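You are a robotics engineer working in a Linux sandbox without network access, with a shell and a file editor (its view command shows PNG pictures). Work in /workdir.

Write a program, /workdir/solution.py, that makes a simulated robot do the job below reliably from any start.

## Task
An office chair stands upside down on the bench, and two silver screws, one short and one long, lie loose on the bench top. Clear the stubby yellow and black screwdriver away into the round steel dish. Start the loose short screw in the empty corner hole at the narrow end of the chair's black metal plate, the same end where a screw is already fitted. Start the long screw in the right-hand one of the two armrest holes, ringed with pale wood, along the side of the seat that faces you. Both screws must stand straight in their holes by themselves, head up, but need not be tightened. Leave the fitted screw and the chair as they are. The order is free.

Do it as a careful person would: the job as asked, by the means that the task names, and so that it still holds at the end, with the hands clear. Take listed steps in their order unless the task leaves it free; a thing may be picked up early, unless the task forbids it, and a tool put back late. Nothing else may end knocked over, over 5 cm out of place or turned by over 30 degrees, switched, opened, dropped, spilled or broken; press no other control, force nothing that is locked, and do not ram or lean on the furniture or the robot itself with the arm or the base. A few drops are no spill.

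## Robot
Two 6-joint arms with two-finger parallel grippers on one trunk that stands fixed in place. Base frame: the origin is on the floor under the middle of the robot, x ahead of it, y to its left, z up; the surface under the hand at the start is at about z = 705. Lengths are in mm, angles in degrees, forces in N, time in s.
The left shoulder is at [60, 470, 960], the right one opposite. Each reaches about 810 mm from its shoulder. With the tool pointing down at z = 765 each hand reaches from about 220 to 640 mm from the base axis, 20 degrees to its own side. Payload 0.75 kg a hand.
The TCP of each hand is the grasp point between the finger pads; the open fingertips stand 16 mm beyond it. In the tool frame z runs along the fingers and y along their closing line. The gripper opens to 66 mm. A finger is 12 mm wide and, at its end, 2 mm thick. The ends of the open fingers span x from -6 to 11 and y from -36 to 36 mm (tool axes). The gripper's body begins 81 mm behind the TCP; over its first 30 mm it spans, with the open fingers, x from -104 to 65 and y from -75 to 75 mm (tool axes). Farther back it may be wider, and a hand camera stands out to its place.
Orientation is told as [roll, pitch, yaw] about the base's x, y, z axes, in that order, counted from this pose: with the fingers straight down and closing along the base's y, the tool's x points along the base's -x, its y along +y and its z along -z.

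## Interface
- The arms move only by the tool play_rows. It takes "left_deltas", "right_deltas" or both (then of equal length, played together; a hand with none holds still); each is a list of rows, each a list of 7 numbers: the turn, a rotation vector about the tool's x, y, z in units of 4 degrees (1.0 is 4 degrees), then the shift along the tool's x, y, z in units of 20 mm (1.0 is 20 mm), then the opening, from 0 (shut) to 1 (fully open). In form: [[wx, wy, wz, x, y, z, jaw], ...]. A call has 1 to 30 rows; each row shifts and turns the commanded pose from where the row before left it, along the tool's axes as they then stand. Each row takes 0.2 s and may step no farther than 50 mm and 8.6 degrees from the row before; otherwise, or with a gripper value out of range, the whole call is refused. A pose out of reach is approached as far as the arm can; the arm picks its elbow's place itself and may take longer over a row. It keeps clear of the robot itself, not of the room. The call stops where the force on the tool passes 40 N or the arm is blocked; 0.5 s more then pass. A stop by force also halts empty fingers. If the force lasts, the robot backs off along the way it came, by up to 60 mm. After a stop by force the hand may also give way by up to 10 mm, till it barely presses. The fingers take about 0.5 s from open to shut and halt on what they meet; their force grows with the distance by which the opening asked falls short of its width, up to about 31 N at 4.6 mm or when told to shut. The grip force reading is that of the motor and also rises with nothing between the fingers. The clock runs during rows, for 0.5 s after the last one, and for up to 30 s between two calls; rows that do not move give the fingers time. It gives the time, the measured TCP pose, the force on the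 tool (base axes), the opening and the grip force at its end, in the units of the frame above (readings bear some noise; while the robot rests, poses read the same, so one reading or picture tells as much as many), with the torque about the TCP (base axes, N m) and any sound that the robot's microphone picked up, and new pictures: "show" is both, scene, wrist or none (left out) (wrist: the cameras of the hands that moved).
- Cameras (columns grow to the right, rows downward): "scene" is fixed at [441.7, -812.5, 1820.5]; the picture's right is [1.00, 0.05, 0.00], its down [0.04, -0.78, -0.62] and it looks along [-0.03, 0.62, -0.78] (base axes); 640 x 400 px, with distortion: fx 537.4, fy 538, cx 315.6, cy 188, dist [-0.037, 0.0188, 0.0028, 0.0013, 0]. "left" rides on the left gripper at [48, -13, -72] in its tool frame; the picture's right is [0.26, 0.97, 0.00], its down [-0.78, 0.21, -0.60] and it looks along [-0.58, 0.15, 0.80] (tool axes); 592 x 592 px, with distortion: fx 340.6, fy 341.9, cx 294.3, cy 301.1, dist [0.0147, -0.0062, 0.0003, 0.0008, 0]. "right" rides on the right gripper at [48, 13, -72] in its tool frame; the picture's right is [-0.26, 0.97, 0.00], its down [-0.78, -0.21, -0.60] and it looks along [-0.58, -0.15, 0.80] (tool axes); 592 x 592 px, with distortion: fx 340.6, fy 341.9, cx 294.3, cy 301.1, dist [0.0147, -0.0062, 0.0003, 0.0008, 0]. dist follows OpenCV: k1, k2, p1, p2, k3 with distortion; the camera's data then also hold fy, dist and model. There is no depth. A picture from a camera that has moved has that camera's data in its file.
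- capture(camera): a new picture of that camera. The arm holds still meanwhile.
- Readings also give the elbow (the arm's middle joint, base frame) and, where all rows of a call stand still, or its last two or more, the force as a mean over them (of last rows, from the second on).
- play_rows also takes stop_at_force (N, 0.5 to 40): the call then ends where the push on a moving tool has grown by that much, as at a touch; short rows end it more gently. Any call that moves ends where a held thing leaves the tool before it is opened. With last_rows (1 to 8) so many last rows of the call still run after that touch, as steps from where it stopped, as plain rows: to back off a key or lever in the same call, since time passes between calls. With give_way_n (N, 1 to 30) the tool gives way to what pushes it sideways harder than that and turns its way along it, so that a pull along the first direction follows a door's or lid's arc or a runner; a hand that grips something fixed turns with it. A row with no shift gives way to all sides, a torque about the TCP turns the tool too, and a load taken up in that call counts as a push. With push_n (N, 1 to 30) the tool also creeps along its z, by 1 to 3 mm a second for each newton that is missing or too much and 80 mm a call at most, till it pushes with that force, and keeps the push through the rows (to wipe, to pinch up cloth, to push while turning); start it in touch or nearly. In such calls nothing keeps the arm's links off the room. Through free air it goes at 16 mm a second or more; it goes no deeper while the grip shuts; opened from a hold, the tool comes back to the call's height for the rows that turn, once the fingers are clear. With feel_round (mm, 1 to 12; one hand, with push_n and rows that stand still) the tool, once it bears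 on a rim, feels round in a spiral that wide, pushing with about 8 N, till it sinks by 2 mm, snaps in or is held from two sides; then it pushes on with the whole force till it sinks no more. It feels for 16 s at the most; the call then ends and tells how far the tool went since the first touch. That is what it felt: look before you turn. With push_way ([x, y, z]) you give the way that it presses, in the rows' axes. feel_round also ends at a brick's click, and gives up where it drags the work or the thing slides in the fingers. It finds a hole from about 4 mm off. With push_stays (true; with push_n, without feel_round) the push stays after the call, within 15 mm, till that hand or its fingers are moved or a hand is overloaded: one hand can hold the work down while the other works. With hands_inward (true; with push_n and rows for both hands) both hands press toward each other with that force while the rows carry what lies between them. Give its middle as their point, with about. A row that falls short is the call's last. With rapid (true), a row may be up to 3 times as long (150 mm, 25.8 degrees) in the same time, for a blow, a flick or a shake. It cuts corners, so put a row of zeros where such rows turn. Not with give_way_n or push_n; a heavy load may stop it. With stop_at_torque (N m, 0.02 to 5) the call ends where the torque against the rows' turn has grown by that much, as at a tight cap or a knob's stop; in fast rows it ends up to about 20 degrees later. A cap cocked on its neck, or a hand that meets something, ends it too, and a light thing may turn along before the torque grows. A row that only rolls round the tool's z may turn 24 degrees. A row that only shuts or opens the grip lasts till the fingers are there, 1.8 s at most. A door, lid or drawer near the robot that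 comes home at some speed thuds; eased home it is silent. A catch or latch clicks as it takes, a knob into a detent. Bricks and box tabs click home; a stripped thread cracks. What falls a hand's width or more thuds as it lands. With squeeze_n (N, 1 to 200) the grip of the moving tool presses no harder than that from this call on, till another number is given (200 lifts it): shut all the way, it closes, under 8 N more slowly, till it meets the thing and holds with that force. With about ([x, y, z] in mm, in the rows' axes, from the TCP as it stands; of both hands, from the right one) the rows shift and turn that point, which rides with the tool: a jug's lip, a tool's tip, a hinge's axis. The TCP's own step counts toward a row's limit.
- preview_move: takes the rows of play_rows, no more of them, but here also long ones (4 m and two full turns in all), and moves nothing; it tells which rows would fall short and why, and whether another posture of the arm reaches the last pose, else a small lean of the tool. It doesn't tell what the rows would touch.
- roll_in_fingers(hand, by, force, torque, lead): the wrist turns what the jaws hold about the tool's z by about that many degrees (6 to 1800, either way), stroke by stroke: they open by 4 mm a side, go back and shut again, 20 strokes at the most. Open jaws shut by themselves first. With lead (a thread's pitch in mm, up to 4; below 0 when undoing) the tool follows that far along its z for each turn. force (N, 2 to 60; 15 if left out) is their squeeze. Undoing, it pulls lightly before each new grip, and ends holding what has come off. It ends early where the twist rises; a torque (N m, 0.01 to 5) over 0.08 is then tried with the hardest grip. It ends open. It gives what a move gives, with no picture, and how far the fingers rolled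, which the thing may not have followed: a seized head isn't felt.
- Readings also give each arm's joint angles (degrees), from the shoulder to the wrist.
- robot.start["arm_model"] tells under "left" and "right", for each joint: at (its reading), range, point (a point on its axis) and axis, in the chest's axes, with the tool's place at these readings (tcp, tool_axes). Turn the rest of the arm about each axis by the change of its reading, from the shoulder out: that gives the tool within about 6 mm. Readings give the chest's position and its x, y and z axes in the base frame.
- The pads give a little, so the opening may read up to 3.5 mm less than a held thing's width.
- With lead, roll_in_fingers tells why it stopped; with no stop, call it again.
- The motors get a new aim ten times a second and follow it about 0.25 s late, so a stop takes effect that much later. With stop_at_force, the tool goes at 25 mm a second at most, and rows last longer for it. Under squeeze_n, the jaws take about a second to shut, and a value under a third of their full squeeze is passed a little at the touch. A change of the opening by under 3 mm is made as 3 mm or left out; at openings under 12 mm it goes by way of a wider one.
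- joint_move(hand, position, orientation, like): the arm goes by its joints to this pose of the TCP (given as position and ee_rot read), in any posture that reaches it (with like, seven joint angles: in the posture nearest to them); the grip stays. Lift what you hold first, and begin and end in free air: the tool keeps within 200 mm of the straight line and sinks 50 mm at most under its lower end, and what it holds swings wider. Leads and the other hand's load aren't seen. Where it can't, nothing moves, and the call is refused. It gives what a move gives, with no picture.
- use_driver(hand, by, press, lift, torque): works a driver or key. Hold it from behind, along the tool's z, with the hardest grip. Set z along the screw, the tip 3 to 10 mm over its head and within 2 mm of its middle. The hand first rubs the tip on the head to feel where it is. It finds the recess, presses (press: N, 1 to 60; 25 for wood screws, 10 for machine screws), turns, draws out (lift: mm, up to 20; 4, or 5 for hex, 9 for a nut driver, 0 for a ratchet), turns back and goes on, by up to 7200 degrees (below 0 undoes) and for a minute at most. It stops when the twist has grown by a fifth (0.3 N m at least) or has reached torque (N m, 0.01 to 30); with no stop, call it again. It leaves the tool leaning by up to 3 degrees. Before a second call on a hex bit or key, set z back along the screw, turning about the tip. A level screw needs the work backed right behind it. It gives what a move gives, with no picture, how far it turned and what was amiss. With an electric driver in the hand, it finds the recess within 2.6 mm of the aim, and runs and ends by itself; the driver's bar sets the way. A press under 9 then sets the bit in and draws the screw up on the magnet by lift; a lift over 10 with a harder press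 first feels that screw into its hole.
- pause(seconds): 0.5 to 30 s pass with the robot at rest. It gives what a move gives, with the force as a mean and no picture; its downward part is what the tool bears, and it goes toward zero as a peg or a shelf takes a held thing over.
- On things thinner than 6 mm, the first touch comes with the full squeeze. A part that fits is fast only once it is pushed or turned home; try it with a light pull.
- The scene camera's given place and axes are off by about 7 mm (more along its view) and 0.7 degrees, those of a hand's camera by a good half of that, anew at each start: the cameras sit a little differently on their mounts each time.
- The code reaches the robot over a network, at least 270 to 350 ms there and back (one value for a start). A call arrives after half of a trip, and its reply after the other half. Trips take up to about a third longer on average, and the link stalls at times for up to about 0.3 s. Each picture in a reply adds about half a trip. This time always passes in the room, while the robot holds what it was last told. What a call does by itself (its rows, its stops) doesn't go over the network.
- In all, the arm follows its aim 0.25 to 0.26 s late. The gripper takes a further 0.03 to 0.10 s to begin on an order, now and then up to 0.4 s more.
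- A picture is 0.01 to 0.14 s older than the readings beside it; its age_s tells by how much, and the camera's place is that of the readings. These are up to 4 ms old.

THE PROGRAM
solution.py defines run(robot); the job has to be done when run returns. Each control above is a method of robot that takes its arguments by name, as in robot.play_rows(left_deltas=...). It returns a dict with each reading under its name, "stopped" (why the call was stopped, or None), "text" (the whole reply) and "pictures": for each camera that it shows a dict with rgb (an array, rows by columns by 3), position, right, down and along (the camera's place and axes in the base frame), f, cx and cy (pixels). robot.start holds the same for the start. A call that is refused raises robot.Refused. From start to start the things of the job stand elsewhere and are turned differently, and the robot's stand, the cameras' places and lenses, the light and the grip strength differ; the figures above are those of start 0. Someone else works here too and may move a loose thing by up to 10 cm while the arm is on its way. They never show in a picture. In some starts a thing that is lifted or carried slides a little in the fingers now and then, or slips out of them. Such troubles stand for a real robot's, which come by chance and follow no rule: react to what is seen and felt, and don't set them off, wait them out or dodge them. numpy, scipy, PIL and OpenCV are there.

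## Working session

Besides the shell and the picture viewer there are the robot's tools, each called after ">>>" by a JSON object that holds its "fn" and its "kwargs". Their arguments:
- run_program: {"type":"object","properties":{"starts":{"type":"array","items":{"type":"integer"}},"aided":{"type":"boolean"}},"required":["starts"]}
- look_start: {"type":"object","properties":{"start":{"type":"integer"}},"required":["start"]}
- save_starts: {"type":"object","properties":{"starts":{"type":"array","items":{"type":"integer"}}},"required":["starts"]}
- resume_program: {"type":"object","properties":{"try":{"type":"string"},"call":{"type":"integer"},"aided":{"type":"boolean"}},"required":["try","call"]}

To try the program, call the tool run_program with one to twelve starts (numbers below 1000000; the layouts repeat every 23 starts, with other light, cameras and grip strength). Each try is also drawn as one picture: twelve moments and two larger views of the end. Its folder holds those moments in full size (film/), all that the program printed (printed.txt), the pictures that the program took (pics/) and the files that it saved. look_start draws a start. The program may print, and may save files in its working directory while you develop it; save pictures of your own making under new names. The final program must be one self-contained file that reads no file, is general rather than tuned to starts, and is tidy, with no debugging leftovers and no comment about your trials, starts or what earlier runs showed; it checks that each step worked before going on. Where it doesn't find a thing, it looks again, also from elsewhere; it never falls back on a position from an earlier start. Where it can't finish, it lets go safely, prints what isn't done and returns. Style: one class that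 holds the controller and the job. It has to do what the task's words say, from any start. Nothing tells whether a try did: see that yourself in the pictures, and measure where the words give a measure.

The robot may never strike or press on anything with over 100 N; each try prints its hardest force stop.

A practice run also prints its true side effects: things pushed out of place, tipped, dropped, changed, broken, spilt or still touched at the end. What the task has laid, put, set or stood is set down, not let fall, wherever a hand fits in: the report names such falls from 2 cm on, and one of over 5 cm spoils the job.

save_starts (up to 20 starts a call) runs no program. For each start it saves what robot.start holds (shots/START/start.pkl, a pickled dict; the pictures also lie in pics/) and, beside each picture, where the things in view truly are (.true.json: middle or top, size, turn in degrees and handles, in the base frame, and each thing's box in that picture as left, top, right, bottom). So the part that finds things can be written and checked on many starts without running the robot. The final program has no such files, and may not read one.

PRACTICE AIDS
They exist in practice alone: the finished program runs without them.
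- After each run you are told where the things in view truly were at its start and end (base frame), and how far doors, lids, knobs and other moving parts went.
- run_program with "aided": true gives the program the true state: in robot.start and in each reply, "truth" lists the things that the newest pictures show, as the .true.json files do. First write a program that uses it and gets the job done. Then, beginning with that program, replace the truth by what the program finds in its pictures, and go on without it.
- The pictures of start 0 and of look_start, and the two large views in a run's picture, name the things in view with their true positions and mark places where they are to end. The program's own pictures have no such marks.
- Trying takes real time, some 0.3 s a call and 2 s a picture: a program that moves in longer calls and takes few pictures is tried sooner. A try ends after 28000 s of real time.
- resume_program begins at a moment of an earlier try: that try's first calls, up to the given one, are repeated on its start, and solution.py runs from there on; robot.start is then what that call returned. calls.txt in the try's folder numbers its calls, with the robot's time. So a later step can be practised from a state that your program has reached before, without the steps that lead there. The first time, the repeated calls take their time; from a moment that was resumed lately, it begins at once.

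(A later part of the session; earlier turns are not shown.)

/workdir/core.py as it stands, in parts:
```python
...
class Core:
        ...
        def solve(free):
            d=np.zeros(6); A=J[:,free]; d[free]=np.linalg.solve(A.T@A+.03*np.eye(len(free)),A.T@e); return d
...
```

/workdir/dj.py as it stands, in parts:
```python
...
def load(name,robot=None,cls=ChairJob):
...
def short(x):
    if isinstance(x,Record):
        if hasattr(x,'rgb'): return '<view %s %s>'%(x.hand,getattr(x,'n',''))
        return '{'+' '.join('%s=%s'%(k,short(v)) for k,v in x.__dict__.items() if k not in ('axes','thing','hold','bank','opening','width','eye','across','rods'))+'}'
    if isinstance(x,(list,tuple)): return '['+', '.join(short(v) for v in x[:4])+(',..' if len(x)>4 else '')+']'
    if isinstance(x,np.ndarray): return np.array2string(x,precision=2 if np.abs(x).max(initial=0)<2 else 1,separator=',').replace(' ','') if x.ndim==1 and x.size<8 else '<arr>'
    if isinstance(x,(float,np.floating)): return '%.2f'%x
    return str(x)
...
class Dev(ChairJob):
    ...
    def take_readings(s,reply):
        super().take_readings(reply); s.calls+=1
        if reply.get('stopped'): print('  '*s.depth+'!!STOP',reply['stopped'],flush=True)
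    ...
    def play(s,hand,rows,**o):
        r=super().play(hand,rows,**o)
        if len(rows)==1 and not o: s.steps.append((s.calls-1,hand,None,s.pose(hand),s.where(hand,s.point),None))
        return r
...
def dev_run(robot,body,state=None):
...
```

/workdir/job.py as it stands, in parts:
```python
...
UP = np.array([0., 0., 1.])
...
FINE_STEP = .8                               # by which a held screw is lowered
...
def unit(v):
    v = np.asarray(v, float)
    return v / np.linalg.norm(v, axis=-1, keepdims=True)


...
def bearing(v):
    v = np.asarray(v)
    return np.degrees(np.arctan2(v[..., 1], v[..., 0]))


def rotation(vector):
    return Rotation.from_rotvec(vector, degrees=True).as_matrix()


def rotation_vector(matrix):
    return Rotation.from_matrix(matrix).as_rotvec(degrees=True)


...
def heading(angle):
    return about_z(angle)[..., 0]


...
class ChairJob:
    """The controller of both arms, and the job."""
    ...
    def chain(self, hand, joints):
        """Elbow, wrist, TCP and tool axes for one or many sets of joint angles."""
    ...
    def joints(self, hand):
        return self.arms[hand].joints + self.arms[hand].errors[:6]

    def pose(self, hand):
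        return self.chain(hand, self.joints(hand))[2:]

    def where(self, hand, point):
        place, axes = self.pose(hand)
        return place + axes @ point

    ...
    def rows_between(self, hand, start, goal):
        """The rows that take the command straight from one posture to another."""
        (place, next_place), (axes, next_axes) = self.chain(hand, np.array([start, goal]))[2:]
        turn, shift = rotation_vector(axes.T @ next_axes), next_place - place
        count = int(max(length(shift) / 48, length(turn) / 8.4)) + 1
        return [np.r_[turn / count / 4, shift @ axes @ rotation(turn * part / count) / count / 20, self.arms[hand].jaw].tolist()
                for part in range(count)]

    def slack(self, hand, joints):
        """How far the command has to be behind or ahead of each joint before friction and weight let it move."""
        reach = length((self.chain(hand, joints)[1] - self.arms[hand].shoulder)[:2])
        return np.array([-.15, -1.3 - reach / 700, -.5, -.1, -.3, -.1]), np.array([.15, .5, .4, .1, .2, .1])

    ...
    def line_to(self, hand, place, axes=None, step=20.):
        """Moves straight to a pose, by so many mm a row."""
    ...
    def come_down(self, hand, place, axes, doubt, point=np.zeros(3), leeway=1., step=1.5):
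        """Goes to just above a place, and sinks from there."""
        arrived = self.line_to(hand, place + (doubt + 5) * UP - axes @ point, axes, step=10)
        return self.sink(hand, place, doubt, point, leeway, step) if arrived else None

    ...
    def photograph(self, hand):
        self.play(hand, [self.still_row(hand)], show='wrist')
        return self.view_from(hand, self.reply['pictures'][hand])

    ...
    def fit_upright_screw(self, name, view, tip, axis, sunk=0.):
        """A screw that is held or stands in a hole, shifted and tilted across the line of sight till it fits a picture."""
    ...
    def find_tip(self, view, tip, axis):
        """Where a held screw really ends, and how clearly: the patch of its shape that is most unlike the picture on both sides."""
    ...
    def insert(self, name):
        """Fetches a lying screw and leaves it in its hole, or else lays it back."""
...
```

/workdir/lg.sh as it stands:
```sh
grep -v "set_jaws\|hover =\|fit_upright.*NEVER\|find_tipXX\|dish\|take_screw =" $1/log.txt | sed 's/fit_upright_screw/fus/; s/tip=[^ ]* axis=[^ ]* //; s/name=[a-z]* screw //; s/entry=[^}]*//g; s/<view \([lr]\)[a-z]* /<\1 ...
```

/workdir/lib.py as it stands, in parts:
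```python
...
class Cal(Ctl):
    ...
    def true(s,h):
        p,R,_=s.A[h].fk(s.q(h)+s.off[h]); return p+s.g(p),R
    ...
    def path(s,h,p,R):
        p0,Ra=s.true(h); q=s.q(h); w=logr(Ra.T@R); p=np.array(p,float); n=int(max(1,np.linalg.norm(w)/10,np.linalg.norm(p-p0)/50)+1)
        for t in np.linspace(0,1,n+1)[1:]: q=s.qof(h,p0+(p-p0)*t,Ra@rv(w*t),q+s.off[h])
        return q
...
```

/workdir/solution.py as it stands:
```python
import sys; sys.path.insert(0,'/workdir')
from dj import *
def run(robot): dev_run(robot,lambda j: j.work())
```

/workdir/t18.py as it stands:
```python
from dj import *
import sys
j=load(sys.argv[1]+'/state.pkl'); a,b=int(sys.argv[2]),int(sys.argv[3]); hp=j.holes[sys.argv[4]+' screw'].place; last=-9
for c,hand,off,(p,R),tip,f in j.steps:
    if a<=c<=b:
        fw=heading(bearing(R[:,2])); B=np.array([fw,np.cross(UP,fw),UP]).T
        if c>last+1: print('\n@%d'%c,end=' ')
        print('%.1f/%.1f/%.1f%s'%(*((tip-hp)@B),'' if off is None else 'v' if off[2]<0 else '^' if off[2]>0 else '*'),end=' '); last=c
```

```bash
cd /workdir && grep -l "roll_in\|use_driver" runs/*/solution.py; for r in $(grep -l "roll_in\|use_driver" runs/*/solution.py); do d=$(dirname $r); echo "== $d"; tail -n +4 $r | cut -c1-220; cut -c1-250 $d/printed.txt | tail -22; done | head -120; python3 - <<'E'
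import json
for t in json.load(open('shots/3/pics/000_scene.true.json'))['things']:
    if 'hole' in t['name'] or 'screw' in t['name'][-5:]: print(t)
E
```

```text
runs/022_start23/solution.py
runs/025_start23/solution.py
== runs/022_start23
    c=Dev(robot,'/workdir/runs/021_start23/state2.pkl'); h='left'; N='long screw'
    p,R=c.pose(h); c.line(h,p-R[:,2]*40+[0,0,20],R,step=10); c.to(h,[400,200,900],leaning(-45,20))
    h='right'; R=leaning(42,6)@rz(0); g=np.array([0,0,9.]); head=A([510,-64.5,812])
    c.to(h,[400,-170,880],leaning(42,6),jaw=.5); c.to(h,head-R@g+[0,0,30],R); c.line(h,head-R@g+[0,0,10],R,step=8)
    for i in range(14):
        p,Rn=c.pose(h); e=p+Rn@g-head
        if e[2]<1 and np.hypot(*e[:2])<1.5: break
        c.shift(h,np.r_[-.7*e[:2],-np.clip(e[2]*.4,-1,1.5)])
    print(e,c.q[h]); c.tell(h,'a',N); c.grip(h,0); c.grip(h,0); print(c.now['right_width']); c.tell(h,'b',N); c.save()
    for k in range(4):
        r=robot.roll_in_fingers(hand=h,by=180,lead=1); c.read(r)
        print([l for l in r['text'].split('\n') if not l.startswith(('right_','left_','chest','clock'))]); c.rep(h,g,head,R); c.tell(h,f'c{k}',N)
[-0.4  0.   0.9] [42.4 59.9 37.6 -0.6 76.8 -0.7]
    a [([510.0, -62.0, 796.0], 13, 89.0)]
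11.1
    b [([511.0, -63.0, 797.0], 11, 86.0)]
['stops so far: 1, the hardest at 40 N', 'stopped: the force on the tool passed its limit at 40 N (the readings are from after the stop); the commanded pose is now the measured one', 'fingers rolled: 101.0', 'strokes: 2']
r  174.0 err [1.  3.6 0.6] [  12.7   10.5 -142.4] w 1.1 q [ 43  59  40  -1  74 143]
    c0 [([510.0, -67.0, 797.0], 8, -12.0)]
['stops so far: 1, the hardest at 40 N', 'fingers rolled: 0.0', 'strokes: 0', 'stopped: the jaws are shut, and hold nothing']
r  176.7 err [1.7 3.3 1.1] [  12.8   10.3 -142.2] w 0.0 q [ 43  59  40  -1  74 143]
    c1 [([510.0, -68.0, 797.0], 10, -12.0)]
['stops so far: 1, the hardest at 40 N', 'fingers rolled: 0.0', 'strokes: 0', 'stopped: the jaws are shut, and hold nothing']
r  179.4 err [1.9 3.2 1.3] [  12.8   10.3 -142.3] w 0.0 q [ 43  59  40  -1  74 143]
    c2 [([510.0, -68.0, 797.0], 10, -12.0)]
['stops so far: 1, the hardest at 40 N', 'fingers rolled: 0.0', 'strokes: 0', 'stopped: the jaws are shut, and hold nothing']
r  182.2 err [2.  3.1 1.4] [  12.8   10.3 -142.3] w 0.0 q [ 43  59  40  -1  74 143]
    c3 [([510.0, -68.0, 797.0], 10, -12.0)]
== runs/025_start23
    c=Dev(robot,'/workdir/runs/022_start23/state.pkl'); h='right'; N='long screw'; c.jaw[h]=.5
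    g=np.array([0,0,8.]); head=A([510,-65,812])+[-1,-.5,0]
    def roll(a,**kw):
        n=int(abs(a)/15)+1; c.read(robot.play_rows(right_deltas=[[0,0,a/n/4,0,0,0,c.jaw[h]]]*n+[[0]*6+[c.jaw[h]]],**kw))
    def servo(n,dz=0):
        for i in range(n):
            p,Rn=c.pose(h); e=p+Rn@g-head
            if np.hypot(*e[:2])<.6: break
            c.shift(h,np.r_[-.5*e[:2],dz])
        return e
    roll(-138); print(servo(6)); c.tell(h,'a',N); c.grip(h,0); c.grip(h,0); print(c.now['right_width']); c.tell(h,'b',N)
    for k in range(4):
        r=robot.roll_in_fingers(hand=h,by=360,lead=1); c.read(r)
        print([l for l in r['text'].split('\n') if not l.startswith(('right_','left_','chest','clock'))]); p,Rn=c.pose(h); print(p+Rn@g-head,r['right_width'],c.q[h]); c.tell(h,f'c{k}',N)
    robot.pause(seconds=3); c.tell(h,'d',N); c.save()
[-0.6 -0.2 -3.2]
    a [([510.0, -62.0, 796.0], 13, 89.0)]
10.9
    b [([511.0, -65.0, 798.0], 3, 86.0)]
['fingers rolled: 291.0', 'strokes: 3', 'stopped: the grip shut on nothing']
[ -3.9  -4.  -13.4] 8.0 [ 42.3  59.5  41.3  -0.4  74.4 175.2]
    c0 [([507.0, -67.0, 796.0], 16, -148.0)]
['fingers rolled: 3.0', 'strokes: 3', 'stopped: the arm has no room for the strokes']
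[ -4.1  -7.3 -17.6] 6.9 [ 41.7  59.1  43.    0.7  73.2 175.3]
    c1 [([509.0, -68.0, 797.0], 11, -167.0)]
['fingers rolled: 3.0', 'strokes: 3', 'stopped: the arm has no room for the strokes']
[ -5.1  -7.7 -17.6] 6.7 [ 41.6  58.6  43.8   1.   72.7 175.3]
    c2 [([508.0, -68.0, 796.0], 16, -159.0)]
['fingers rolled: 3.0', 'strokes: 3', 'stopped: the arm has no room for the strokes']
[ -6.   -9.8 -17.9] 7.1 [ 41.5  57.9  45.4   1.2  71.9 172.5]
    c3 [([509.0, -68.0, 796.0], 12, -159.0)]
    d [([509.0, -68.0, 797.0], 12, -158.0)]
{'name': 'short screw', 'centre': [364.0, 169.0, 710.0], 'size': [13.0, 13.0, 26.0], 'yaw': 0.0, 'tilt': 81, 'foot_top_z': [700.0, 720.0], 'box': [294, 226, 303, 236]}
{'name': 'near left plate hole', 'top': [641.0, 80.0, 780.0], 'size': [7.0, 7.0], 'yaw': -102.0}
{'name': 'long screw', 'centre': [335.0, 86.0, 710.0], 'size': [13.0, 13.0, 34.0], 'yaw': -90.0, 'tilt': 84, 'foot_top_z': [700.0, 720.0], 'box': [280, 257, 299, 265]}
{'name': 'near right armrest hole', 'top': [510.0, -65.0, 780.0], 'size': [7.0, 7.0], 'yaw': -102.0}
```

```bash
cd /workdir && ls runs/046_start3/*.pkl; sed -n '318,324p' runs/046_start3/calls.txt | cut -c1-200; cat > dx.py <<'E'
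from dj import *
class Lab:
    def __init__(s,j,hand,name,tip,axis,ref):
        s.j,s.h,s.name,s.ref=j,hand,name,np.array(ref,float); s.hold=Record(name=name,tip=np.array(tip,float),axis=unit(axis),tips=[]); j.arms[hand].jaw=0.; j.working=hand
        s.fw=heading(bearing(j.pose(hand)[1][:,2])); s.B=np.array([s.fw,np.cross(UP,s.fw),UP]).T; s.arm=j.arms[hand]
    def tip(s): return (s.j.where(s.h,s.hold.tip)-s.ref)@s.B
    def at(s,f,y,z): return s.ref+s.B@[f,y,z]
    def say(s,tag,photo=False):
        j=s.j; t=''
        if photo:
            v=j.photograph(s.h); p,R=j.pose(s.h)
            fit=ChairJob.fit_upright_screw(j,s.name,v,p+R@s.hold.tip,R@s.hold.axis); tp,cl=ChairJob.find_tip(j,v,fit.tip,fit.axis)
            d=(tp-p-R@s.hold.tip)
            tr=[(t['centre'],t['tilt']) for t in v.truth or [] if t['name']==s.name and t['centre'][2]>783]
            t='seen side %.1f up %.1f lean %.1f cl %.2f %s'%(d@s.B[:,1],d[2],fit.lean,cl,tr)
        print(tag,'@%d'%(j.calls-1),short(s.tip()),'dq',np.round(s.arm.command-s.arm.joints,2),'F',np.round(np.array(j.reply[s.h+'_ft_force'])@s.B,1),t,flush=True)
    def jac(s):
        j=s.j; P,A=j.chain(s.h,j.joints(s.h)+np.r_[np.zeros((1,6)),np.eye(6)/100])[2:]
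        return ((P+A@s.hold.tip)[1:]-j.where(s.h,s.hold.tip))@s.B*100
    def go(s,dqs,**o):
        rows=[]; c=s.arm.command; base=c.copy()
        for dq in dqs: rows+=s.j.rows_between(s.h,c,base+dq); c=base+dq
        s.arm.command=c; return s.j.play(s.h,rows,**o)
E
cat > solution.py <<'E'
import sys,glob; sys.path.insert(0,'/workdir')
from dx import *
def body(j):
    j.steps=[]; j.all=[]; j.calls=322
    L=Lab(j,'left','short screw',[20.3,-.9,28.1],[-.73,.03,-.68],[637.5,82.9,783.9]); h='left'
    J=L.jac(); print(J); L.say('start',1)
    j.line_to(h,j.pose(h)[0]+6*UP)
    ChairJob.come_down(j,h,L.at(-10,0,0),j.pose(h)[1],3,L.hold.tip,3.,FINE_STEP); L.say('down',1)
    e=np.eye(6); side=np.linalg.lstsq(J[[3,5]].T,[0,1,0])[0]@e[[3,5]]; side=e[3]/J[3,1]; press=-e[4]/J[4,2]
    print('side',side,'press',press)
    for p in 0,1.5,1.5,3:
        L.go([press*p]); L.say('press %.1f'%p,1)
        for d in 3,-6,3:
            L.go([side*d/2,side*d]); L.say('  side %d'%d,1)
    j.take_readings(j.robot.pause(seconds=10)); L.say('wait',1)
def run(robot): dev_run(robot,body,state=sorted(glob.glob('/workdir/runs/046_start3/at_c1??.pkl'))[0])
E
```

```text
runs/046_start3/at_c115.pkl
runs/046_start3/at_c2570.pkl
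runs/046_start3/at_c2981.pkl
runs/046_start3/at_c2985.pkl
runs/046_start3/at_c3027.pkl
runs/046_start3/at_c3201.pkl
runs/046_start3/at_c3202.pkl
runs/046_start3/at_c35.pkl
runs/046_start3/state.pkl
318 585.0 s play_rows
319 586.5 s play_rows
320 587.5 s play_rows
321 589.0 s play_rows
322 590.4 s play_rows
323 591.9 s play_rows
324 593.2 s play_rows
```

>>> {"fn": "resume_program", "kwargs": {"try": "046_start3", "call": 321, "aided": true}}

```text
start 3: the program ran to its end; ended at 666 s after 53 calls; force stops 0; side effects: screw short is still touched; picture: runs/047_start3/film.png
truly, at the start (base frame, mm): stubby screwdriver middle [515.0, -56.0, 801.0], turned -17.0 degrees; screw dish middle [274.0, -54.0, 718.0], turned -87.0 degrees; short screw middle [364.0, 169.0, 710.0], turned 0.0 degrees; near left plate hole top [641.0, 80.0, 780.0], turned -102.0 degrees; long screw middle [335.0, 86.0, 710.0], turned -90.0 degrees; near right armrest hole top [510.0, -65.0, 780.0], turned -102.0 degrees; castor middle [399.0, -2.0, 1167.0], turned -102.0 degrees; castor middle [645.0, 251.0, 1167.0], turned -102.0 degrees; castor socket middle [567.0, -296.0, 1135.0], turned to 0.0 degrees (shut 0.0, open 360.0); gas lift middle [700.0, -27.0, 1061.0], slid to -0.0 (shut -100.0, open 0.0); five-star base middle [700.0, -27.0, 1120.0], turned to -0.0 degrees (shut 0.0, open 360.0); red screwdriver middle [694.0, 143.0, 800.0], turned 174.0 degrees; tilt housing middle [700.0, -34.0, 840.0], turned to -0.0 degrees (shut 0.0, open 12.0)
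truly, at the end (base frame, mm): stubby screwdriver middle [274.0, -42.0, 725.0], turned 126.0 degrees; screw dish middle [274.0, -54.0, 718.0], turned -88.0 degrees; short screw middle [620.0, 78.0, 798.0], turned 103.0 degrees; near left plate hole top [641.0, 80.0, 780.0], turned -102.0 degrees; long screw middle [335.0, 86.0, 710.0], turned -90.0 degrees; near right armrest hole top [510.0, -65.0, 780.0], turned -102.0 degrees; tilt mechanism middle [700.0, -21.0, 803.0], turned -90.0 degrees; red screwdriver middle [694.0, 143.0, 800.0], turned 173.0 degrees; chair seat middle [718.0, -13.0, 745.0], turned -102.0 degrees; tilt housing middle [700.0, -34.0, 840.0], turned to -0.0 degrees (shut 0.0, open 12.0); short screw middle [759.0, 80.0, 779.0], turned -82.0 degrees; height lever middle [797.0, -2.0, 845.0], turned to -0.0 degrees (shut 0.0, open 12.0); tension knob middle [700.0, -101.0, 852.0], turned to 360.0 degrees (shut 0.0, open 1440.0); gas lift middle [700.0, -27.0, 1061.0], slid to -0.0 (shut -100.0, open 0.0); five-star base middle [700.0, -27.0, 1120.0], turned to -0.0 degrees (shut 0.0, open 360.0); castor middle [645.0, 251.0, 1167.0], turned -102.0 degrees
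truly, parts that move: castor socket turns from 0 (shut) to 360 (open) degrees: 0 at the start, 0 to 0 on the way, 0 at the end; gas lift slides from -100 (shut) to 0 (open) mm: -0 at the start, -0 to -0 on the way, -0 at the end; five-star base turns from 0 (shut) to 360 (open) degrees: -0 at the start, -0 to -0 on the way, -0 at the end; tilt housing turns from 0 (shut) to 12 (open) degrees: -0 at the start, -0 to -0 on the way, -0 at the end; tension knob turns from 0 (shut) to 1440 (open) degrees: 360 at the start, 360 to 360 on the way, 360 at the end; height lever turns from 0 (shut) to 12 (open) degrees: -0 at the start, -0 to -0 on the way, -0 at the end
117 s
```

```bash
cd /workdir && cat runs/047_start3/log.txt | cut -c1-200
```

```text
[[  4.2  -11.38   0.  ]
 [ -2.53  -1.22 -12.07]
 [ -4.53  -2.18  -7.22]
 [  1.19  -1.43   1.06]
 [ -1.71  -3.25  -1.53]
 [ -0.    -0.35  -0.  ]]
start @322 [-0.4,0.7,16.2] dq [-0.01 -0.85  0.1   0.19 -0.11 -0.22] F [ 1.8 -0.2 -7.6] seen side -0.0 up 0.1 lean -1.3 cl 0.38 [([641.0, 80.0, 818.0], 2)]
sink[[631.6,91.,783.9]] = [630.6,87.7,786.7] @339 21s
down @340 [-8.1,-2.9,2.5] dq [-0.05  0.44 -0.03  0.66  0.13 -0.57] F [-3.  -0.9  3.4] seen side 0.0 up -1.2 lean -2.5 cl 0.32 [([633.0, 85.0, 804.0], 3)]
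side [-0.  -0.  -0.  -0.7 -0.  -0. ] press [0.   0.   0.   0.   0.65 0.  ]
press 0.0 @342 [-8.,-3.3,1.7] dq [-0.07  0.35  0.01  0.54  0.14 -0.59] F [-6.2 -2.7  3.4] seen side -0.0 up -0.4 lean -2.0 cl 0.30 [([633.0, 85.0, 803.0], 3)]
  side 3 @344 [-9.1,-2.3,0.4] dq [-0.06  0.32 -0.02 -0.77  0.1   0.27] F [-2.6  0.   2.8] seen side 0.1 up -0.2 lean -2.1 cl 0.28 [([633.0, 86.0, 802.0], 4)]
  side -6 @346 [-6.4,-5.3,2.4] dq [-0.08  0.27 -0.01  0.99  0.1  -0.53] F [-10.   -4.5   5. ] seen side -0.2 up 3.8 lean -1.5 cl 0.28 [([632.0, 83.0, 804.0], 3)]
  side 3 @348 [-8.3,-3.7,0.8] dq [-0.09  0.33 -0.14  0.32  0.25 -0.61] F [-3.2 -0.6  3.6] seen side -0.0 up -0.3 lean -2.0 cl 0.31 [([632.0, 84.0, 802.0], 3)]
press 1.5 @350 [-8.7,-7.3,-0.3] dq [-0.11  0.25 -0.1  -0.14  0.39 -0.12] F [2.5 0.3 2.3] seen side -0.1 up 3.3 lean -1.6 cl 0.28 [([629.0, 83.0, 801.0], 3)]
  side 3 @352 [-9.4,-7.,-0.6] dq [-0.33  0.3   0.18  0.27  0.23 -0.44] F [-6.3 -3.7  3.7] seen side -0.3 up 4.5 lean -1.8 cl 0.31 [([629.0, 83.0, 801.0], 4)]
  side -6 @354 [-5.6,-10.6,3.2] dq [-0.23  0.28  0.13  0.4   0.14 -0.46] F [-4.2 -2.7  4.5] seen side -0.1 up 0.7 lean -1.8 cl 0.31 [([629.0, 79.0, 805.0], 4)]
  side 3 @356 [-8.7,-8.2,-0.4] dq [-0.22  0.22  0.12  0.83  0.15 -1.05] F [-1.1  0.9  3.3] seen side -0.2 up 4.5 lean -1.6 cl 0.32 [([628.0, 82.0, 801.0], 3)]
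press 1.5 @358 [-9.,-8.9,-0.5] dq [-0.12  0.21  0.06  0.06  0.8  -0.2 ] F [6.6 3.5 3.1] seen side -0.1 up 4.4 lean -1.9 cl 0.31 [([628.0, 82.0, 801.0], 3)]
  side 3 @360 [-10.,-9.4,-0.7] dq [-0.33  0.35  0.16  0.14  0.63 -0.94] F [-1.5 -1.1  3.5] seen side -0.2 up 4.7 lean -1.9 cl 0.28 [([627.0, 82.0, 801.0], 5)]
  side -6 @362 [-6.8,-13.2,2.3] dq [-0.3   0.33  0.13  1.09  0.46 -0.95] F [-8.5 -4.1  4.1] seen side -0.4 up -1.9 lean -1.2 cl 0.20 [([626.0, 78.0, 804.0], 6)]
  side 3 @364 [-9.1,-12.3,-0.5] dq [-0.29  0.25  0.14  0.54  0.23 -0.84] F [-4.1 -1.4  2.9] seen side -0.1 up 3.5 lean -1.7 cl 0.24 [([625.0, 80.0, 801.0], 5)]
press 3.0 @366 [-12.3,-16.8,-2.6] dq [-0.12  0.24  0.16  0.7   0.38 -0.86] F [-6.9 -4.   4.1] seen side 1.9 up 2.0 lean -6.7 cl 0.22 [([622.0, 80.0, 800.0], 10)]
  side 3 @368 [-14.1,-15.9,-4.3] dq [-0.2   0.19  0.41  0.69  0.06 -1.22] F [-5.1 -1.7  4.2] seen side 1.7 up 2.8 lean -6.9 cl 0.26 [([621.0, 81.0, 798.0], 11)]
  side -6 @370 [-10.,-20.1,-1.] dq [-0.19  0.19  0.18  0.93  0.23 -0.64] F [-1.5  0.3  3.7] seen side 1.6 up 5.0 lean -7.0 cl 0.27 [([620.0, 76.0, 801.0], 11)]
  side 3 @372 [-11.8,-18.7,-3.5] dq [-0.22  0.13  0.13  0.17  0.36 -0.75] F [1.1 1.7 3.3] seen side 1.7 up 1.7 lean -6.9 cl 0.22 [([620.0, 78.0, 799.0], 11)]
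wait @374 [-11.9,-18.5,-4.2] dq [-0.21  0.09  0.07  0.04  0.45 -0.52] F [-1.  -0.2  3.7] seen side 1.4 up -0.6 lean -7.0 cl 0.25 [([620.0, 78.0, 798.0], 11)]
```

```bash
cd /workdir && sh lg.sh runs/046_start3 150 | grep -v "fus\|find_tip\|come_down" | awk '/>set_in @2708/{c=1} c==1{print} /RELEASE/{c=0}'; python3 t18.py runs/046_start3 2760 2830 long; echo; sh lg.sh runs/046_start4 150 | grep -v "fus\|find_tip\|come_down" | awk '/>set_in @172$/{c=1} c==1{print} /RELEASE/{c=0}'; python3 t18.py runs/046_start4 200 254 short
```

```text
 >set_in @2708
 HOLD [27.1,3.2,34.] [-0.73,-0.09,-0.68] true tilt 8 c [9.7,1.5,22.1]
 find_hole[<l179>] = {way=[0.79,-0.26,-0.56] place=[510.1,-64.,781.2] score=0.61} @2715 0s
 sink[[503.8,-61.,781.2]] = [502.2,-59.6,781.1] @2739 31s
 HOLD [27.1,3.2,34.] [-0.73,-0.1,-0.68] true tilt 2 c [9.6,0.6,22.1]
 find_hole[<l180>] = {way=[0.76,-0.24,-0.6] place=[510.,-63.7,781.1] score=0.54} @2743 0s
 sink[[510.1,-63.7,781.1]] = [508.6,-62.9,780.5] @2764 31s
 HOLD [26.2,4.3,32.9] [-0.73,-0.13,-0.67] true tilt 4 c [9.3,1.1,23.]
 find_hole[<l184>] = {way=[0.77,-0.24,-0.59] place=[510.,-64.1,781.1] score=0.72} @2774 0s
 sink[[503.7,-61.,781.1]] = [503.5,-58.7,781.8] @2788 22s
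 HOLD [26.4,5.,33.] [-0.73,-0.15,-0.67] true tilt 3 c [8.7,1.4,22.]
 find_hole[<l188>] = {way=[0.76,-0.26,-0.59] place=[508.9,-64.,781.8] score=0.59} @2798 0s
 sink[[509.,-64.,781.8]] = [494.3,-66.8,772.8] @2829 54s
 set_in = True @2829 197s
TRUTH [('long screw', [505.0, -67.0, 797.0], 33)]
 RELEASE at [-14.9,-2.7,-0.2]

@2760 0.4/1.6/-1.2v -0.1/1.2/-1.2v -0.1/1.3/-1.2v -0.8/0.8/-1.3v -0.8/0.9/-1.3v -1.1/1.7/2.6^ 
@2776 -5.9/-1.0/8.0v -7.1/-1.0/6.7v -7.7/0.2/5.7v -5.4/-0.2/7.3v -7.0/0.5/4.6v -9.3/1.2/1.0v -8.1/1.2/0.5* -8.1/1.6/0.3 -7.2/1.9/0.2* -7.5/1.6/0.1v -7.5/1.5/0.1v -7.3/1.6/0.1v -7.4/1.5/0.0v -6.6/1.5/7.3^ 
@2800 2.4/1.8/8.1v 2.1/0.4/6.7v -1.7/-0.6/1.5v -1.0/2.2/0.7* -1.6/2.6/-0.2 -1.7/2.6/-0.4 -1.7/2.7/-0.4 -1.8/2.3/-0.5v -1.8/2.3/-0.5v -1.7/2.3/-0.5v -2.3/0.1/-1.1v -2.6/-0.4/-1.2 -2.6/-0.4/-1.2 -2.8/-0.5/-1.4v -2.8/-1.0/-1.6v -3.9/-3.5/-2.3v -4.6/-4.5/-2.5 -4.8/-4.7/-2.7 -4.9/-4.9/-2.7 -5.5/-5.8/-3.1v -5.9/-6.6/-3.6v -6.3/-7.0/-3.9 -6.4/-7.5/-4.1 -6.6/-7.6/-4.2 -7.0/-7.8/-4.1v -7.2/-8.0/-4.3v -8.5/-9.4/-5.4v -8.6/-9.6/-5.5 -8.8/-9.7/-5.6 -10.3/-10.6/-8.9v 
 >set_in @172
 HOLD [20.7,1.,27.9] [-0.74,-0.04,-0.67] true tilt 3 c [6.,-10.2,17.6]
 find_hole[<l35>] = {way=[0.89,0.18,-0.42] place=[638.7,190.5,783.2] score=0.73} @179 0s
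 sink[[631.7,190.,783.2]] = [629.4,192.8,783.3] @211 38s
 HOLD [20.7,1.,27.9] [-0.74,-0.04,-0.67] true tilt 2 c [6.9,-10.7,18.]
 find_hole[<l36>] = {way=[0.85,0.17,-0.5] place=[637.9,190.5,783.3] score=0.66} @215 0s
 sink[[637.7,190.4,780.3]] = [633.6,192.6,774.6] @253 62s
 set_in = True @253 119s
TRUTH [('short screw', [639.0, 181.0, 793.0], 13)]
 RELEASE at [-4.2,2.,-0.]

@200 -7.7/2.4/1.2 -7.7/2.5/0.9 -7.7/2.4/0.5 -7.7/2.5/0.3 -7.8/2.5/0.1 -8.2/2.9/-0.4v -8.2/2.9/-0.4 -8.2/2.8/-0.4 -8.2/2.9/-0.4v -8.2/2.8/-0.4v -8.1/2.9/-0.6v -8.4/3.2/-0.6v -7.4/3.4/7.5^ 
@217 3.7/-0.6/7.9v 3.5/-1.1/7.4v 2.6/-0.9/5.9v 0.3/-0.5/1.8v 0.5/0.2/1.4v 2.4/0.5/2.8* 0.8/0.6/0.3v -0.2/0.5/-0.6* -1.1/1.1/-2.3* 0.2/1.3/-1.4* -1.3/0.3/-3.6* -1.4/0.4/-3.7 -1.3/0.4/-3.6 -1.1/0.7/-3.7v -1.0/0.8/-3.7v -2.5/1.3/-5.1v -2.5/1.4/-5.4 -2.5/1.5/-5.6 -2.5/1.3/-6.0 -2.5/1.3/-6.2 -2.6/1.5/-6.3 -2.4/1.6/-6.4v -2.5/1.9/-7.2v -2.9/2.0/-7.2 -2.9/2.0/-7.4 -3.7/2.1/-8.3v -3.8/2.1/-8.6 -4.0/2.1/-8.9 -4.0/2.1/-8.7 -4.3/2.2/-9.0v -4.2/2.2/-8.9v -4.0/2.1/-9.1v -4.0/2.5/-9.3v -4.0/2.6/-9.4v -3.8/2.7/-9.3v -4.0/2.7/-9.4v -4.2/2.8/-9.4v 
```

```bash
cd /workdir && cat > solution.py <<'E'
import sys,glob; sys.path.insert(0,'/workdir')
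from dx import *
def body(j):
    j.steps=[]; j.all=[]; j.calls=322
    L=Lab(j,'left','short screw',[20.3,-.9,28.1],[-.73,.03,-.68],[637.5,82.9,783.9]); h='left'
    j.line_to(h,j.pose(h)[0]+12*UP); j.line_to(h,j.pose(h)[0]-6*UP); a=L.arm
    print(a.joints); e=np.eye(6)
    def tau():
        q=a.joints; P,A=j.chain(h,q+np.r_[np.zeros((1,6)),np.eye(6)/100])[2:]
        Jp=(P[1:]-P[0])/1000/np.radians(.01); Jr=rotation_vector(A[1:]@A[0].T)/.01
        return Jp@np.array(j.reply['left_ft_force'])+Jr@np.array(j.reply['left_torque'])
    def show(tag):
        print('%-9s'%tag,np.round(a.joints-q0,2),short(L.tip()-t0),np.round(tau(),2),flush=True)
    L.go([-e[1]*.9]); q0=a.joints.copy(); t0=L.tip(); show('mid')
    for k in range(3): L.go([e[1]*0]*2); show('still')
    for k in range(6): L.go([-e[1]*.25,e[1]*0,e[1]*0]); show('j2 detour')
    for k in range(5): L.go([-e[1]*.05]*2); show('j2 -.05')
    for k in range(5): L.go([e[1]*.05]*2); show('j2 +.05')
    for k in range(8): L.go([e[4]*.15]*2); show('j5 +.15')
    for k in range(8): L.go([-e[4]*.15]*2); show('j5 -.15')
    for k in range(4): L.go([e[5]*2,e[5]*0,e[5]*0]); show('j6 detour')
    for k in range(8): L.go([e[0]*.05]*2); show('j1 +.05')
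def run(robot): dev_run(robot,body,state='/workdir/runs/046_start3/at_c115.pkl')
E
```

```text
(no output)
```

>>> {"fn": "resume_program", "kwargs": {"try": "046_start3", "call": 321}}

```text
start 3: the program ran to its end; ended at 655 s after 50 calls; force stops 0; side effects: screw short is still touched; picture: runs/048_start3/film.png
truly, at the start (base frame, mm): stubby screwdriver middle [515.0, -56.0, 801.0], turned -17.0 degrees; screw dish middle [274.0, -54.0, 718.0], turned -87.0 degrees; short screw middle [364.0, 169.0, 710.0], turned 0.0 degrees; near left plate hole top [641.0, 80.0, 780.0], turned -102.0 degrees; long screw middle [335.0, 86.0, 710.0], turned -90.0 degrees; near right armrest hole top [510.0, -65.0, 780.0], turned -102.0 degrees; castor middle [399.0, -2.0, 1167.0], turned -102.0 degrees; castor middle [645.0, 251.0, 1167.0], turned -102.0 degrees; castor socket middle [567.0, -296.0, 1135.0], turned to 0.0 degrees (shut 0.0, open 360.0); gas lift middle [700.0, -27.0, 1061.0], slid to -0.0 (shut -100.0, open 0.0); five-star base middle [700.0, -27.0, 1120.0], turned to -0.0 degrees (shut 0.0, open 360.0); red screwdriver middle [694.0, 143.0, 800.0], turned 174.0 degrees; tilt housing middle [700.0, -34.0, 840.0], turned to -0.0 degrees (shut 0.0, open 12.0)
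truly, at the end (base frame, mm): stubby screwdriver middle [274.0, -42.0, 725.0], turned 126.0 degrees; screw dish middle [274.0, -54.0, 718.0], turned -88.0 degrees; short screw middle [640.0, 75.0, 837.0], turned 107.0 degrees; near left plate hole top [641.0, 80.0, 780.0], turned -102.0 degrees; long screw middle [335.0, 86.0, 710.0], turned -90.0 degrees; near right armrest hole top [510.0, -65.0, 780.0], turned -102.0 degrees; tilt housing middle [700.0, -34.0, 840.0], turned to -0.0 degrees (shut 0.0, open 12.0); red screwdriver middle [694.0, 143.0, 800.0], turned 174.0 degrees; tilt mechanism middle [700.0, -21.0, 803.0], turned -90.0 degrees; short screw middle [759.0, 80.0, 779.0], turned -82.0 degrees; chair seat middle [718.0, -13.0, 745.0], turned -102.0 degrees; height lever middle [797.0, -2.0, 845.0], turned to -0.0 degrees (shut 0.0, open 12.0); tension knob middle [700.0, -101.0, 852.0], turned to 360.0 degrees (shut 0.0, open 1440.0); gas lift middle [700.0, -27.0, 1061.0], slid to -0.0 (shut -100.0, open 0.0); five-star base middle [700.0, -27.0, 1120.0], turned to -0.0 degrees (shut 0.0, open 360.0); castor middle [645.0, 251.0, 1167.0], turned -102.0 degrees
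truly, parts that move: castor socket turns from 0 (shut) to 360 (open) degrees: 0 at the start, 0 to 0 on the way, 0 at the end; gas lift slides from -100 (shut) to 0 (open) mm: -0 at the start, -0 to -0 on the way, -0 at the end; five-star base turns from 0 (shut) to 360 (open) degrees: -0 at the start, -0 to -0 on the way, -0 at the end; tilt housing turns from 0 (shut) to 12 (open) degrees: -0 at the start, -0 to -0 on the way, -0 at the end; height lever turns from 0 (shut) to 12 (open) degrees: -0 at the start, -0 to -0 on the way, -0 at the end; tension knob turns from 0 (shut) to 1440 (open) degrees: 360 at the start, 360 to 360 on the way, 360 at the end
65 s
```

```bash
cd /workdir && cat runs/048_start3/log.txt | tr -s ' ' | cut -c1-200
```

```text
[ 29.08 52.09 58.4 38.73 28.9 -54.93]
mid [0. 0. 0. 0. 0. 0.] [0.,0.,0.] [-0.63 -1.35 -2.29 0.23 -1.08 0.02]
still [-0.02 0.01 -0.02 -0.19 0.06 0.08] [-0.33,0.35,-0.22] [ 0.81 0.68 2.02 -0.1 1.14 0.03]
still [-0.01 0.01 -0.05 -0.22 0.07 0.12] [-0.25,0.29,-0.12] [0.86 0.09 1.32 0.06 0.86 0.09]
still [-0.02 0.03 -0.09 -0.24 0.09 0.14] [-0.19,0.37,-0.12] [-0.12 0.96 1.88 -0.17 0.85 0.06]
j2 detour [-0.03 0.05 0.1 0.24 -0.21 0.06] [-0.02,0.34,-0.79] [ 0.37 -1.25 -1.65 0.22 -0.46 -0.03]
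j2 detour [-0.02 0.09 0.23 0.45 -0.32 -0.1 ] [-0.19,0.06,-1.78] [-1.42 -1.55 -3.55 0.22 -1.87 -0.03]
j2 detour [-0.01 0.07 0.37 0.48 -0.48 -0.09] [-0.4,0.1,-2.3] [-1.09 -1.25 -2.93 0.14 -1.48 -0.08]
j2 detour [-0.01 0.03 0.48 0.57 -0.54 -0.19] [-0.6,0.,-2.5] [-1.54 -1.83 -3.43 0.16 -1.74 -0.08]
j2 detour [ 0.02 0.03 0.51 0.27 -0.59 0.08] [-0.9,0.2,-2.8] [ 0.32 -0.04 0.29 -0.1 0.36 -0.09]
j2 detour [ 0.01 0.04 0.51 0.59 -0.57 -0.21] [-0.6,-0.1,-2.7] [-1.24 -0.63 -2.6 0.13 -1.42 -0.03]
j2 -.05 [ 0.02 0.03 0.6 0.67 -0.64 -0.3 ] [-0.7,-0.3,-3.] [-1.16 -1.47 -3.1 0.15 -1.56 -0.06]
j2 -.05 [-0. 0.01 0.66 0.78 -0.64 -0.35] [-0.9,-0.3,-3.2] [ 0.02 -0.09 -0.52 0.03 -0.27 -0.03]
j2 -.05 [ 0.03 0.01 0.67 0.43 -0.71 -0.1 ] [-1.1,-0.,-3.4] [ 0.41 -0.19 0.39 0.08 0.31 0.06]
j2 -.05 [ 0.02 -0.01 0.69 0.44 -0.7 -0.12] [-1.2,0.1,-3.3] [ 0.05 1.53 1.45 -0.11 0.38 0.07]
j2 -.05 [ 0.01 0.02 0.57 0.17 -0.58 0.14] [-1.3,0.2,-3.3] [ 0.23 1.88 1.69 -0.1 0.41 0.09]
j2 +.05 [ 0.02 0.02 0.54 0.13 -0.56 0.18] [-1.2,0.1,-3.2] [ 0.1 0.75 0.64 -0.1 0.11 -0.02]
j2 +.05 [ 0.02 0.01 0.54 0.12 -0.55 0.2 ] [-1.2,0.1,-3.1] [ 0.31 0.37 0.24 -0.04 0.02 -0.05]
j2 +.05 [ 0. 0.01 0.56 0.45 -0.53 -0.1 ] [-1.,-0.1,-2.9] [-0.18 -0.24 -1.04 0.03 -0.65 -0.05]
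j2 +.05 [-0.01 0.01 0.59 0.49 -0.54 -0.15] [-1.1,-0.1,-3.] [ 0.55 0.72 -0.43 -0.01 -0.41 -0.08]
j2 +.05 [-0.01 0.01 0.59 0.49 -0.54 -0.15] [-1.1,-0.1,-3.] [-0.61 0.07 -0.19 -0.11 -0.19 -0.04]
j5 +.15 [-0.01 0.01 0.59 0.49 -0.54 -0.15] [-1.1,-0.1,-3.] [-0.22 -0.14 0. -0.06 0.07 -0.02]
j5 +.15 [ 0.01 0.01 0.57 0.42 -0.23 -0.22] [-1.6,-1.1,-3.5] [ 1.05 0.73 1.87 -0.06 0.93 0.06]
j5 +.15 [ 0.01 0.02 0.52 0.39 -0.2 -0.19] [-1.5,-1.1,-3.4] [ 1.08 0.56 1.55 -0.03 0.81 0.05]
j5 +.15 [-0.01 0.04 0.5 0.47 -0.14 -0.39] [-1.5,-1.,-3.4] [-0.62 -0.77 -1.5 0.06 -0.89 -0.05]
j5 +.15 [-0.03 0.04 0.53 0.62 -0.11 -0.62] [-1.6,-1.2,-3.6] [ 0.16 -0.38 -1.43 0.12 -0.77 -0.05]
j5 +.15 [ 0.01 -0.02 0.64 -0.09 0.05 0.18] [-2.9,-1.5,-4.6] [-0.3 0.2 0.38 -0.03 -0.13 0.05]
j5 +.15 [-0.02 0.12 0.37 0.75 0.49 -0.71] [-1.9,-3.1,-4.] [ 1.1 0.36 1.11 -0.12 0.54 -0.06]
j5 +.15 [-0.02 0.1 0.38 1.02 0.49 -1.01] [-1.6,-3.4,-3.7] [-0.06 -0.45 -1.78 0.1 -1.14 -0.07]
j5 -.15 [-0.03 0.1 0.45 1.09 0.44 -1.1 ] [-1.8,-3.4,-4.] [-0.22 -0.61 -1.59 0.16 -1.04 0.01]
j5 -.15 [-0.07 0.08 0.53 1.22 0.45 -1.19] [-2.1,-3.2,-4.2] [0.93 0.15 0.42 0.05 0.11 0.02]
j5 -.15 [-0.04 0.01 0.64 0.45 0.39 -0.32] [-3.1,-2.7,-4.9] [-1.03 -0.81 -0.93 0.08 -0.35 0.05]
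j5 -.15 [-0.03 -0.01 0.67 0.37 0.31 -0.18] [-3.1,-2.5,-4.9] [ 0.73 0.73 1.79 -0.23 1.13 -0.06]
j5 -.15 [-0.03 0. 0.65 0.81 0.29 -0.56] [-2.5,-2.9,-4.4] [ 0.65 -0.7 -0.18 0.01 0.35 -0.08]
j5 -.15 [-0.05 0.03 0.48 0.18 0.06 -0.04] [-2.2,-0.9,-3.8] [-0.22 -0.44 -0.37 0.09 0.11 0.03]
j5 -.15 [-0.07 0.04 0.46 0.17 0.05 -0.11] [-2.3,-0.6,-3.8] [ 0.69 1.39 3.3 -0.24 1.94 0.05]
j5 -.15 [-0. 0.07 0.38 0.64 -0.06 -0.51] [-0.9,-1.4,-2.9] [-0.04 -0.69 -0.21 -0.04 0.3 -0.06]
j6 detour [ 0.01 0.01 0.45 0. -0.49 0.25] [-1.1,0.5,-2.6] [ 1.19 1.34 2.89 -0.14 1.47 0.06]
j6 detour [-0.03 0.02 0.56 1.1 -0.63 -0.75] [-0.2,-0.2,-2.1] [-0.81 -0.62 -2.08 0.11 -1.23 -0.04]
j6 detour [-0. 0.04 0.49 0.53 -0.63 -0.35] [-0.6,0.3,-2.6] [ 0.62 -0.59 0.39 -0.07 0.42 -0.07]
j6 detour [-0.01 0.01 0.48 0.61 -0.3 -0.23] [-0.9,-0.8,-2.6] [ 0.02 -0.21 -0.27 -0.01 -0.12 -0.04]
j1 +.05 [-0.01 0.02 0.49 0.62 -0.31 -0.24] [-0.9,-0.8,-2.7] [-0.94 -1.19 -2.85 0.16 -1.51 -0.07]
j1 +.05 [-0.03 0.02 0.53 0.77 -0.29 -0.53] [-1.,-0.8,-2.9] [ 0.34 0.7 1.98 -0.12 1.18 0.06]
j1 +.05 [ 0.01 0. 0.58 0.64 -0.42 -0.4 ] [-1.,-0.8,-2.9] [-0.55 -0.65 -1.72 0.08 -0.83 -0.07]
j1 +.05 [ 0. 0.02 0.57 0.78 -0.33 -0.53] [-1.,-1.1,-3.] [-0.01 -0.77 -1.76 0.12 -0.79 -0.06]
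j1 +.05 [ 0.09 0.06 0.49 0.76 -0.31 -0.51] [-0.5,-2.1,-3.1] [-0.99 -0.52 -0.73 0. -0.27 -0.01]
j1 +.05 [ 0.2 0.02 0.64 0.65 -0.54 -0.38] [-0.3,-2.8,-3.4] [-0.56 -0.44 -1.92 0.19 -0.94 0. ]
j1 +.05 [ 0.28 0.09 0.48 0.57 -0.46 -0.29] [0.3,-3.6,-3.3] [-1.71 -1.13 -2.22 0.05 -1.16 -0.05]
j1 +.05 [ 0.37 0. 0.7 0.63 -0.61 -0.33] [0.3,-4.5,-3.5] [-1.2 -1.25 -2.43 0.17 -1.15 -0.01]
```

```bash
cd /workdir && cat >> dx.py <<'E'
    def wrist(s,dy,dz):
        j=s.j; P,A=j.chain(s.h,j.joints(s.h)+np.r_[np.zeros((1,6)),np.eye(6)/100])[2:]
        roll=rotation_vector(A[1:]@A[0].T)@s.fw*100; J=s.jac()
        return np.r_[0,0,0,np.linalg.solve(np.c_[J[3:,1:],roll[3:]].T,[dy,dz,0])]
    def free(s): return s.tip()+(s.arm.command-s.arm.joints-s.off)[3:]@s.jac()[3:]
    def sweep(s,y0,press,amp,until,top=0,step=.8,n=25,photo=False):
        a,j=s.arm,s.j
        for k in range(n):
            f=s.free(); J=s.jac(); ahead=a.joints+j.slack(s.h,a.joints)[1]
            base=np.r_[a.joints[0],max(a.command[1],ahead[1]-.3)-step/J[1,2],a.joints[2],a.command[3:]]-a.command
            base=base+s.wrist(.7*(y0-f[1]),.7*(top-press-f[2]))
            s.go([base+s.wrist(amp*w,0) for w in (1,1,-1,-1,0,0)]); p=s.tip()
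            print('   @%d'%(j.calls-1),short(p),'free',short(s.free()),'j2 %.2f j3 %.2f lead %.2f'%(a.joints[1],a.joints[2],(a.command-a.joints)[1]),flush=True)
            if photo and k%3==2: s.say('   photo',1)
            if p[0]>until or p[2]<top-5: break
    def zero(s,n=3):
        a=s.arm; ds=[]
        for k in range(n):
            s.go([s.wrist(w*1.5,0) for w in (1,-1,0,0)]); ds.append(a.command-a.joints)
        s.off=np.mean(ds,0); print('off',np.round(np.array(ds)[:,3:]@s.jac()[3:],1).tolist())
E
cat > solution.py <<'E'
import sys,glob; sys.path.insert(0,'/workdir')
from dx import *
def body(j):
    j.steps=[]; j.all=[]; j.calls=322
    L=Lab(j,'left','short screw',[20.3,-.9,28.1],[-.73,.03,-.68],[637.5,82.9,783.9]); h='left'; a=L.arm
    R=rotation(L.B[:,1]*10)@j.pose(h)[1]
    j.line_to(h,L.at(-3,0,20)-R@L.hold.tip,R); L.say('tilted',1)
    ChairJob.come_down(j,h,L.at(-3,0,2.5),R,0,L.hold.tip,1.,FINE_STEP); L.say('above',1)
    a.command=a.command*1; L.go([np.r_[0,-.6,0,0,0,0]]); L.zero(); L.say('zeroed')
    L.sweep(0,1.5,1.3,6,photo=True); L.say('end',1)
def run(robot): dev_run(robot,body,state='/workdir/runs/046_start3/at_c115.pkl')
E
```

```text
(no output)
```

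>>> {"fn": "resume_program", "kwargs": {"try": "046_start3", "call": 321, "aided": true}}

```text
start 3: the program ran to its end; ended at 646 s after 34 calls; force stops 0; side effects: screw short is still touched; picture: runs/049_start3/film.png
truly, at the start (base frame, mm): stubby screwdriver middle [515.0, -56.0, 801.0], turned -17.0 degrees; screw dish middle [274.0, -54.0, 718.0], turned -87.0 degrees; short screw middle [364.0, 169.0, 710.0], turned 0.0 degrees; near left plate hole top [641.0, 80.0, 780.0], turned -102.0 degrees; long screw middle [335.0, 86.0, 710.0], turned -90.0 degrees; near right armrest hole top [510.0, -65.0, 780.0], turned -102.0 degrees; castor middle [399.0, -2.0, 1167.0], turned -102.0 degrees; castor middle [645.0, 251.0, 1167.0], turned -102.0 degrees; castor socket middle [567.0, -296.0, 1135.0], turned to 0.0 degrees (shut 0.0, open 360.0); gas lift middle [700.0, -27.0, 1061.0], slid to -0.0 (shut -100.0, open 0.0); five-star base middle [700.0, -27.0, 1120.0], turned to -0.0 degrees (shut 0.0, open 360.0); red screwdriver middle [694.0, 143.0, 800.0], turned 174.0 degrees; tilt housing middle [700.0, -34.0, 840.0], turned to -0.0 degrees (shut 0.0, open 12.0)
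truly, at the end (base frame, mm): stubby screwdriver middle [274.0, -42.0, 725.0], turned 126.0 degrees; screw dish middle [274.0, -54.0, 718.0], turned -88.0 degrees; short screw middle [646.0, 73.0, 801.0], turned 96.0 degrees; near left plate hole top [641.0, 80.0, 780.0], turned -102.0 degrees; long screw middle [335.0, 86.0, 710.0], turned -90.0 degrees; near right armrest hole top [510.0, -65.0, 780.0], turned -102.0 degrees; tilt mechanism middle [700.0, -21.0, 803.0], turned -90.0 degrees; short screw middle [759.0, 80.0, 779.0], turned -82.0 degrees; tilt housing middle [700.0, -34.0, 840.0], turned to -0.0 degrees (shut 0.0, open 12.0); chair seat middle [718.0, -13.0, 745.0], turned -102.0 degrees; red screwdriver middle [694.0, 143.0, 800.0], turned 173.0 degrees; height lever middle [797.0, -2.0, 845.0], turned to -0.0 degrees (shut 0.0, open 12.0); tension knob middle [700.0, -101.0, 852.0], turned to 360.0 degrees (shut 0.0, open 1440.0); gas lift middle [700.0, -27.0, 1061.0], slid to -0.0 (shut -100.0, open 0.0); five-star base middle [700.0, -27.0, 1120.0], turned to -0.0 degrees (shut 0.0, open 360.0); castor middle [645.0, 251.0, 1167.0], turned -102.0 degrees
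truly, parts that move: castor socket turns from 0 (shut) to 360 (open) degrees: 0 at the start, 0 to 0 on the way, 0 at the end; gas lift slides from -100 (shut) to 0 (open) mm: -0 at the start, -0 to -0 on the way, -0 at the end; five-star base turns from 0 (shut) to 360 (open) degrees: -0 at the start, -0 to -0 on the way, -0 at the end; tilt housing turns from 0 (shut) to 12 (open) degrees: -0 at the start, -0 to -0 on the way, -0 at the end; height lever turns from 0 (shut) to 12 (open) degrees: -0 at the start, -0 to -0 on the way, -0 at the end; tension knob turns from 0 (shut) to 1440 (open) degrees: 360 at the start, 360 to 360 on the way, 360 at the end
75 s
```

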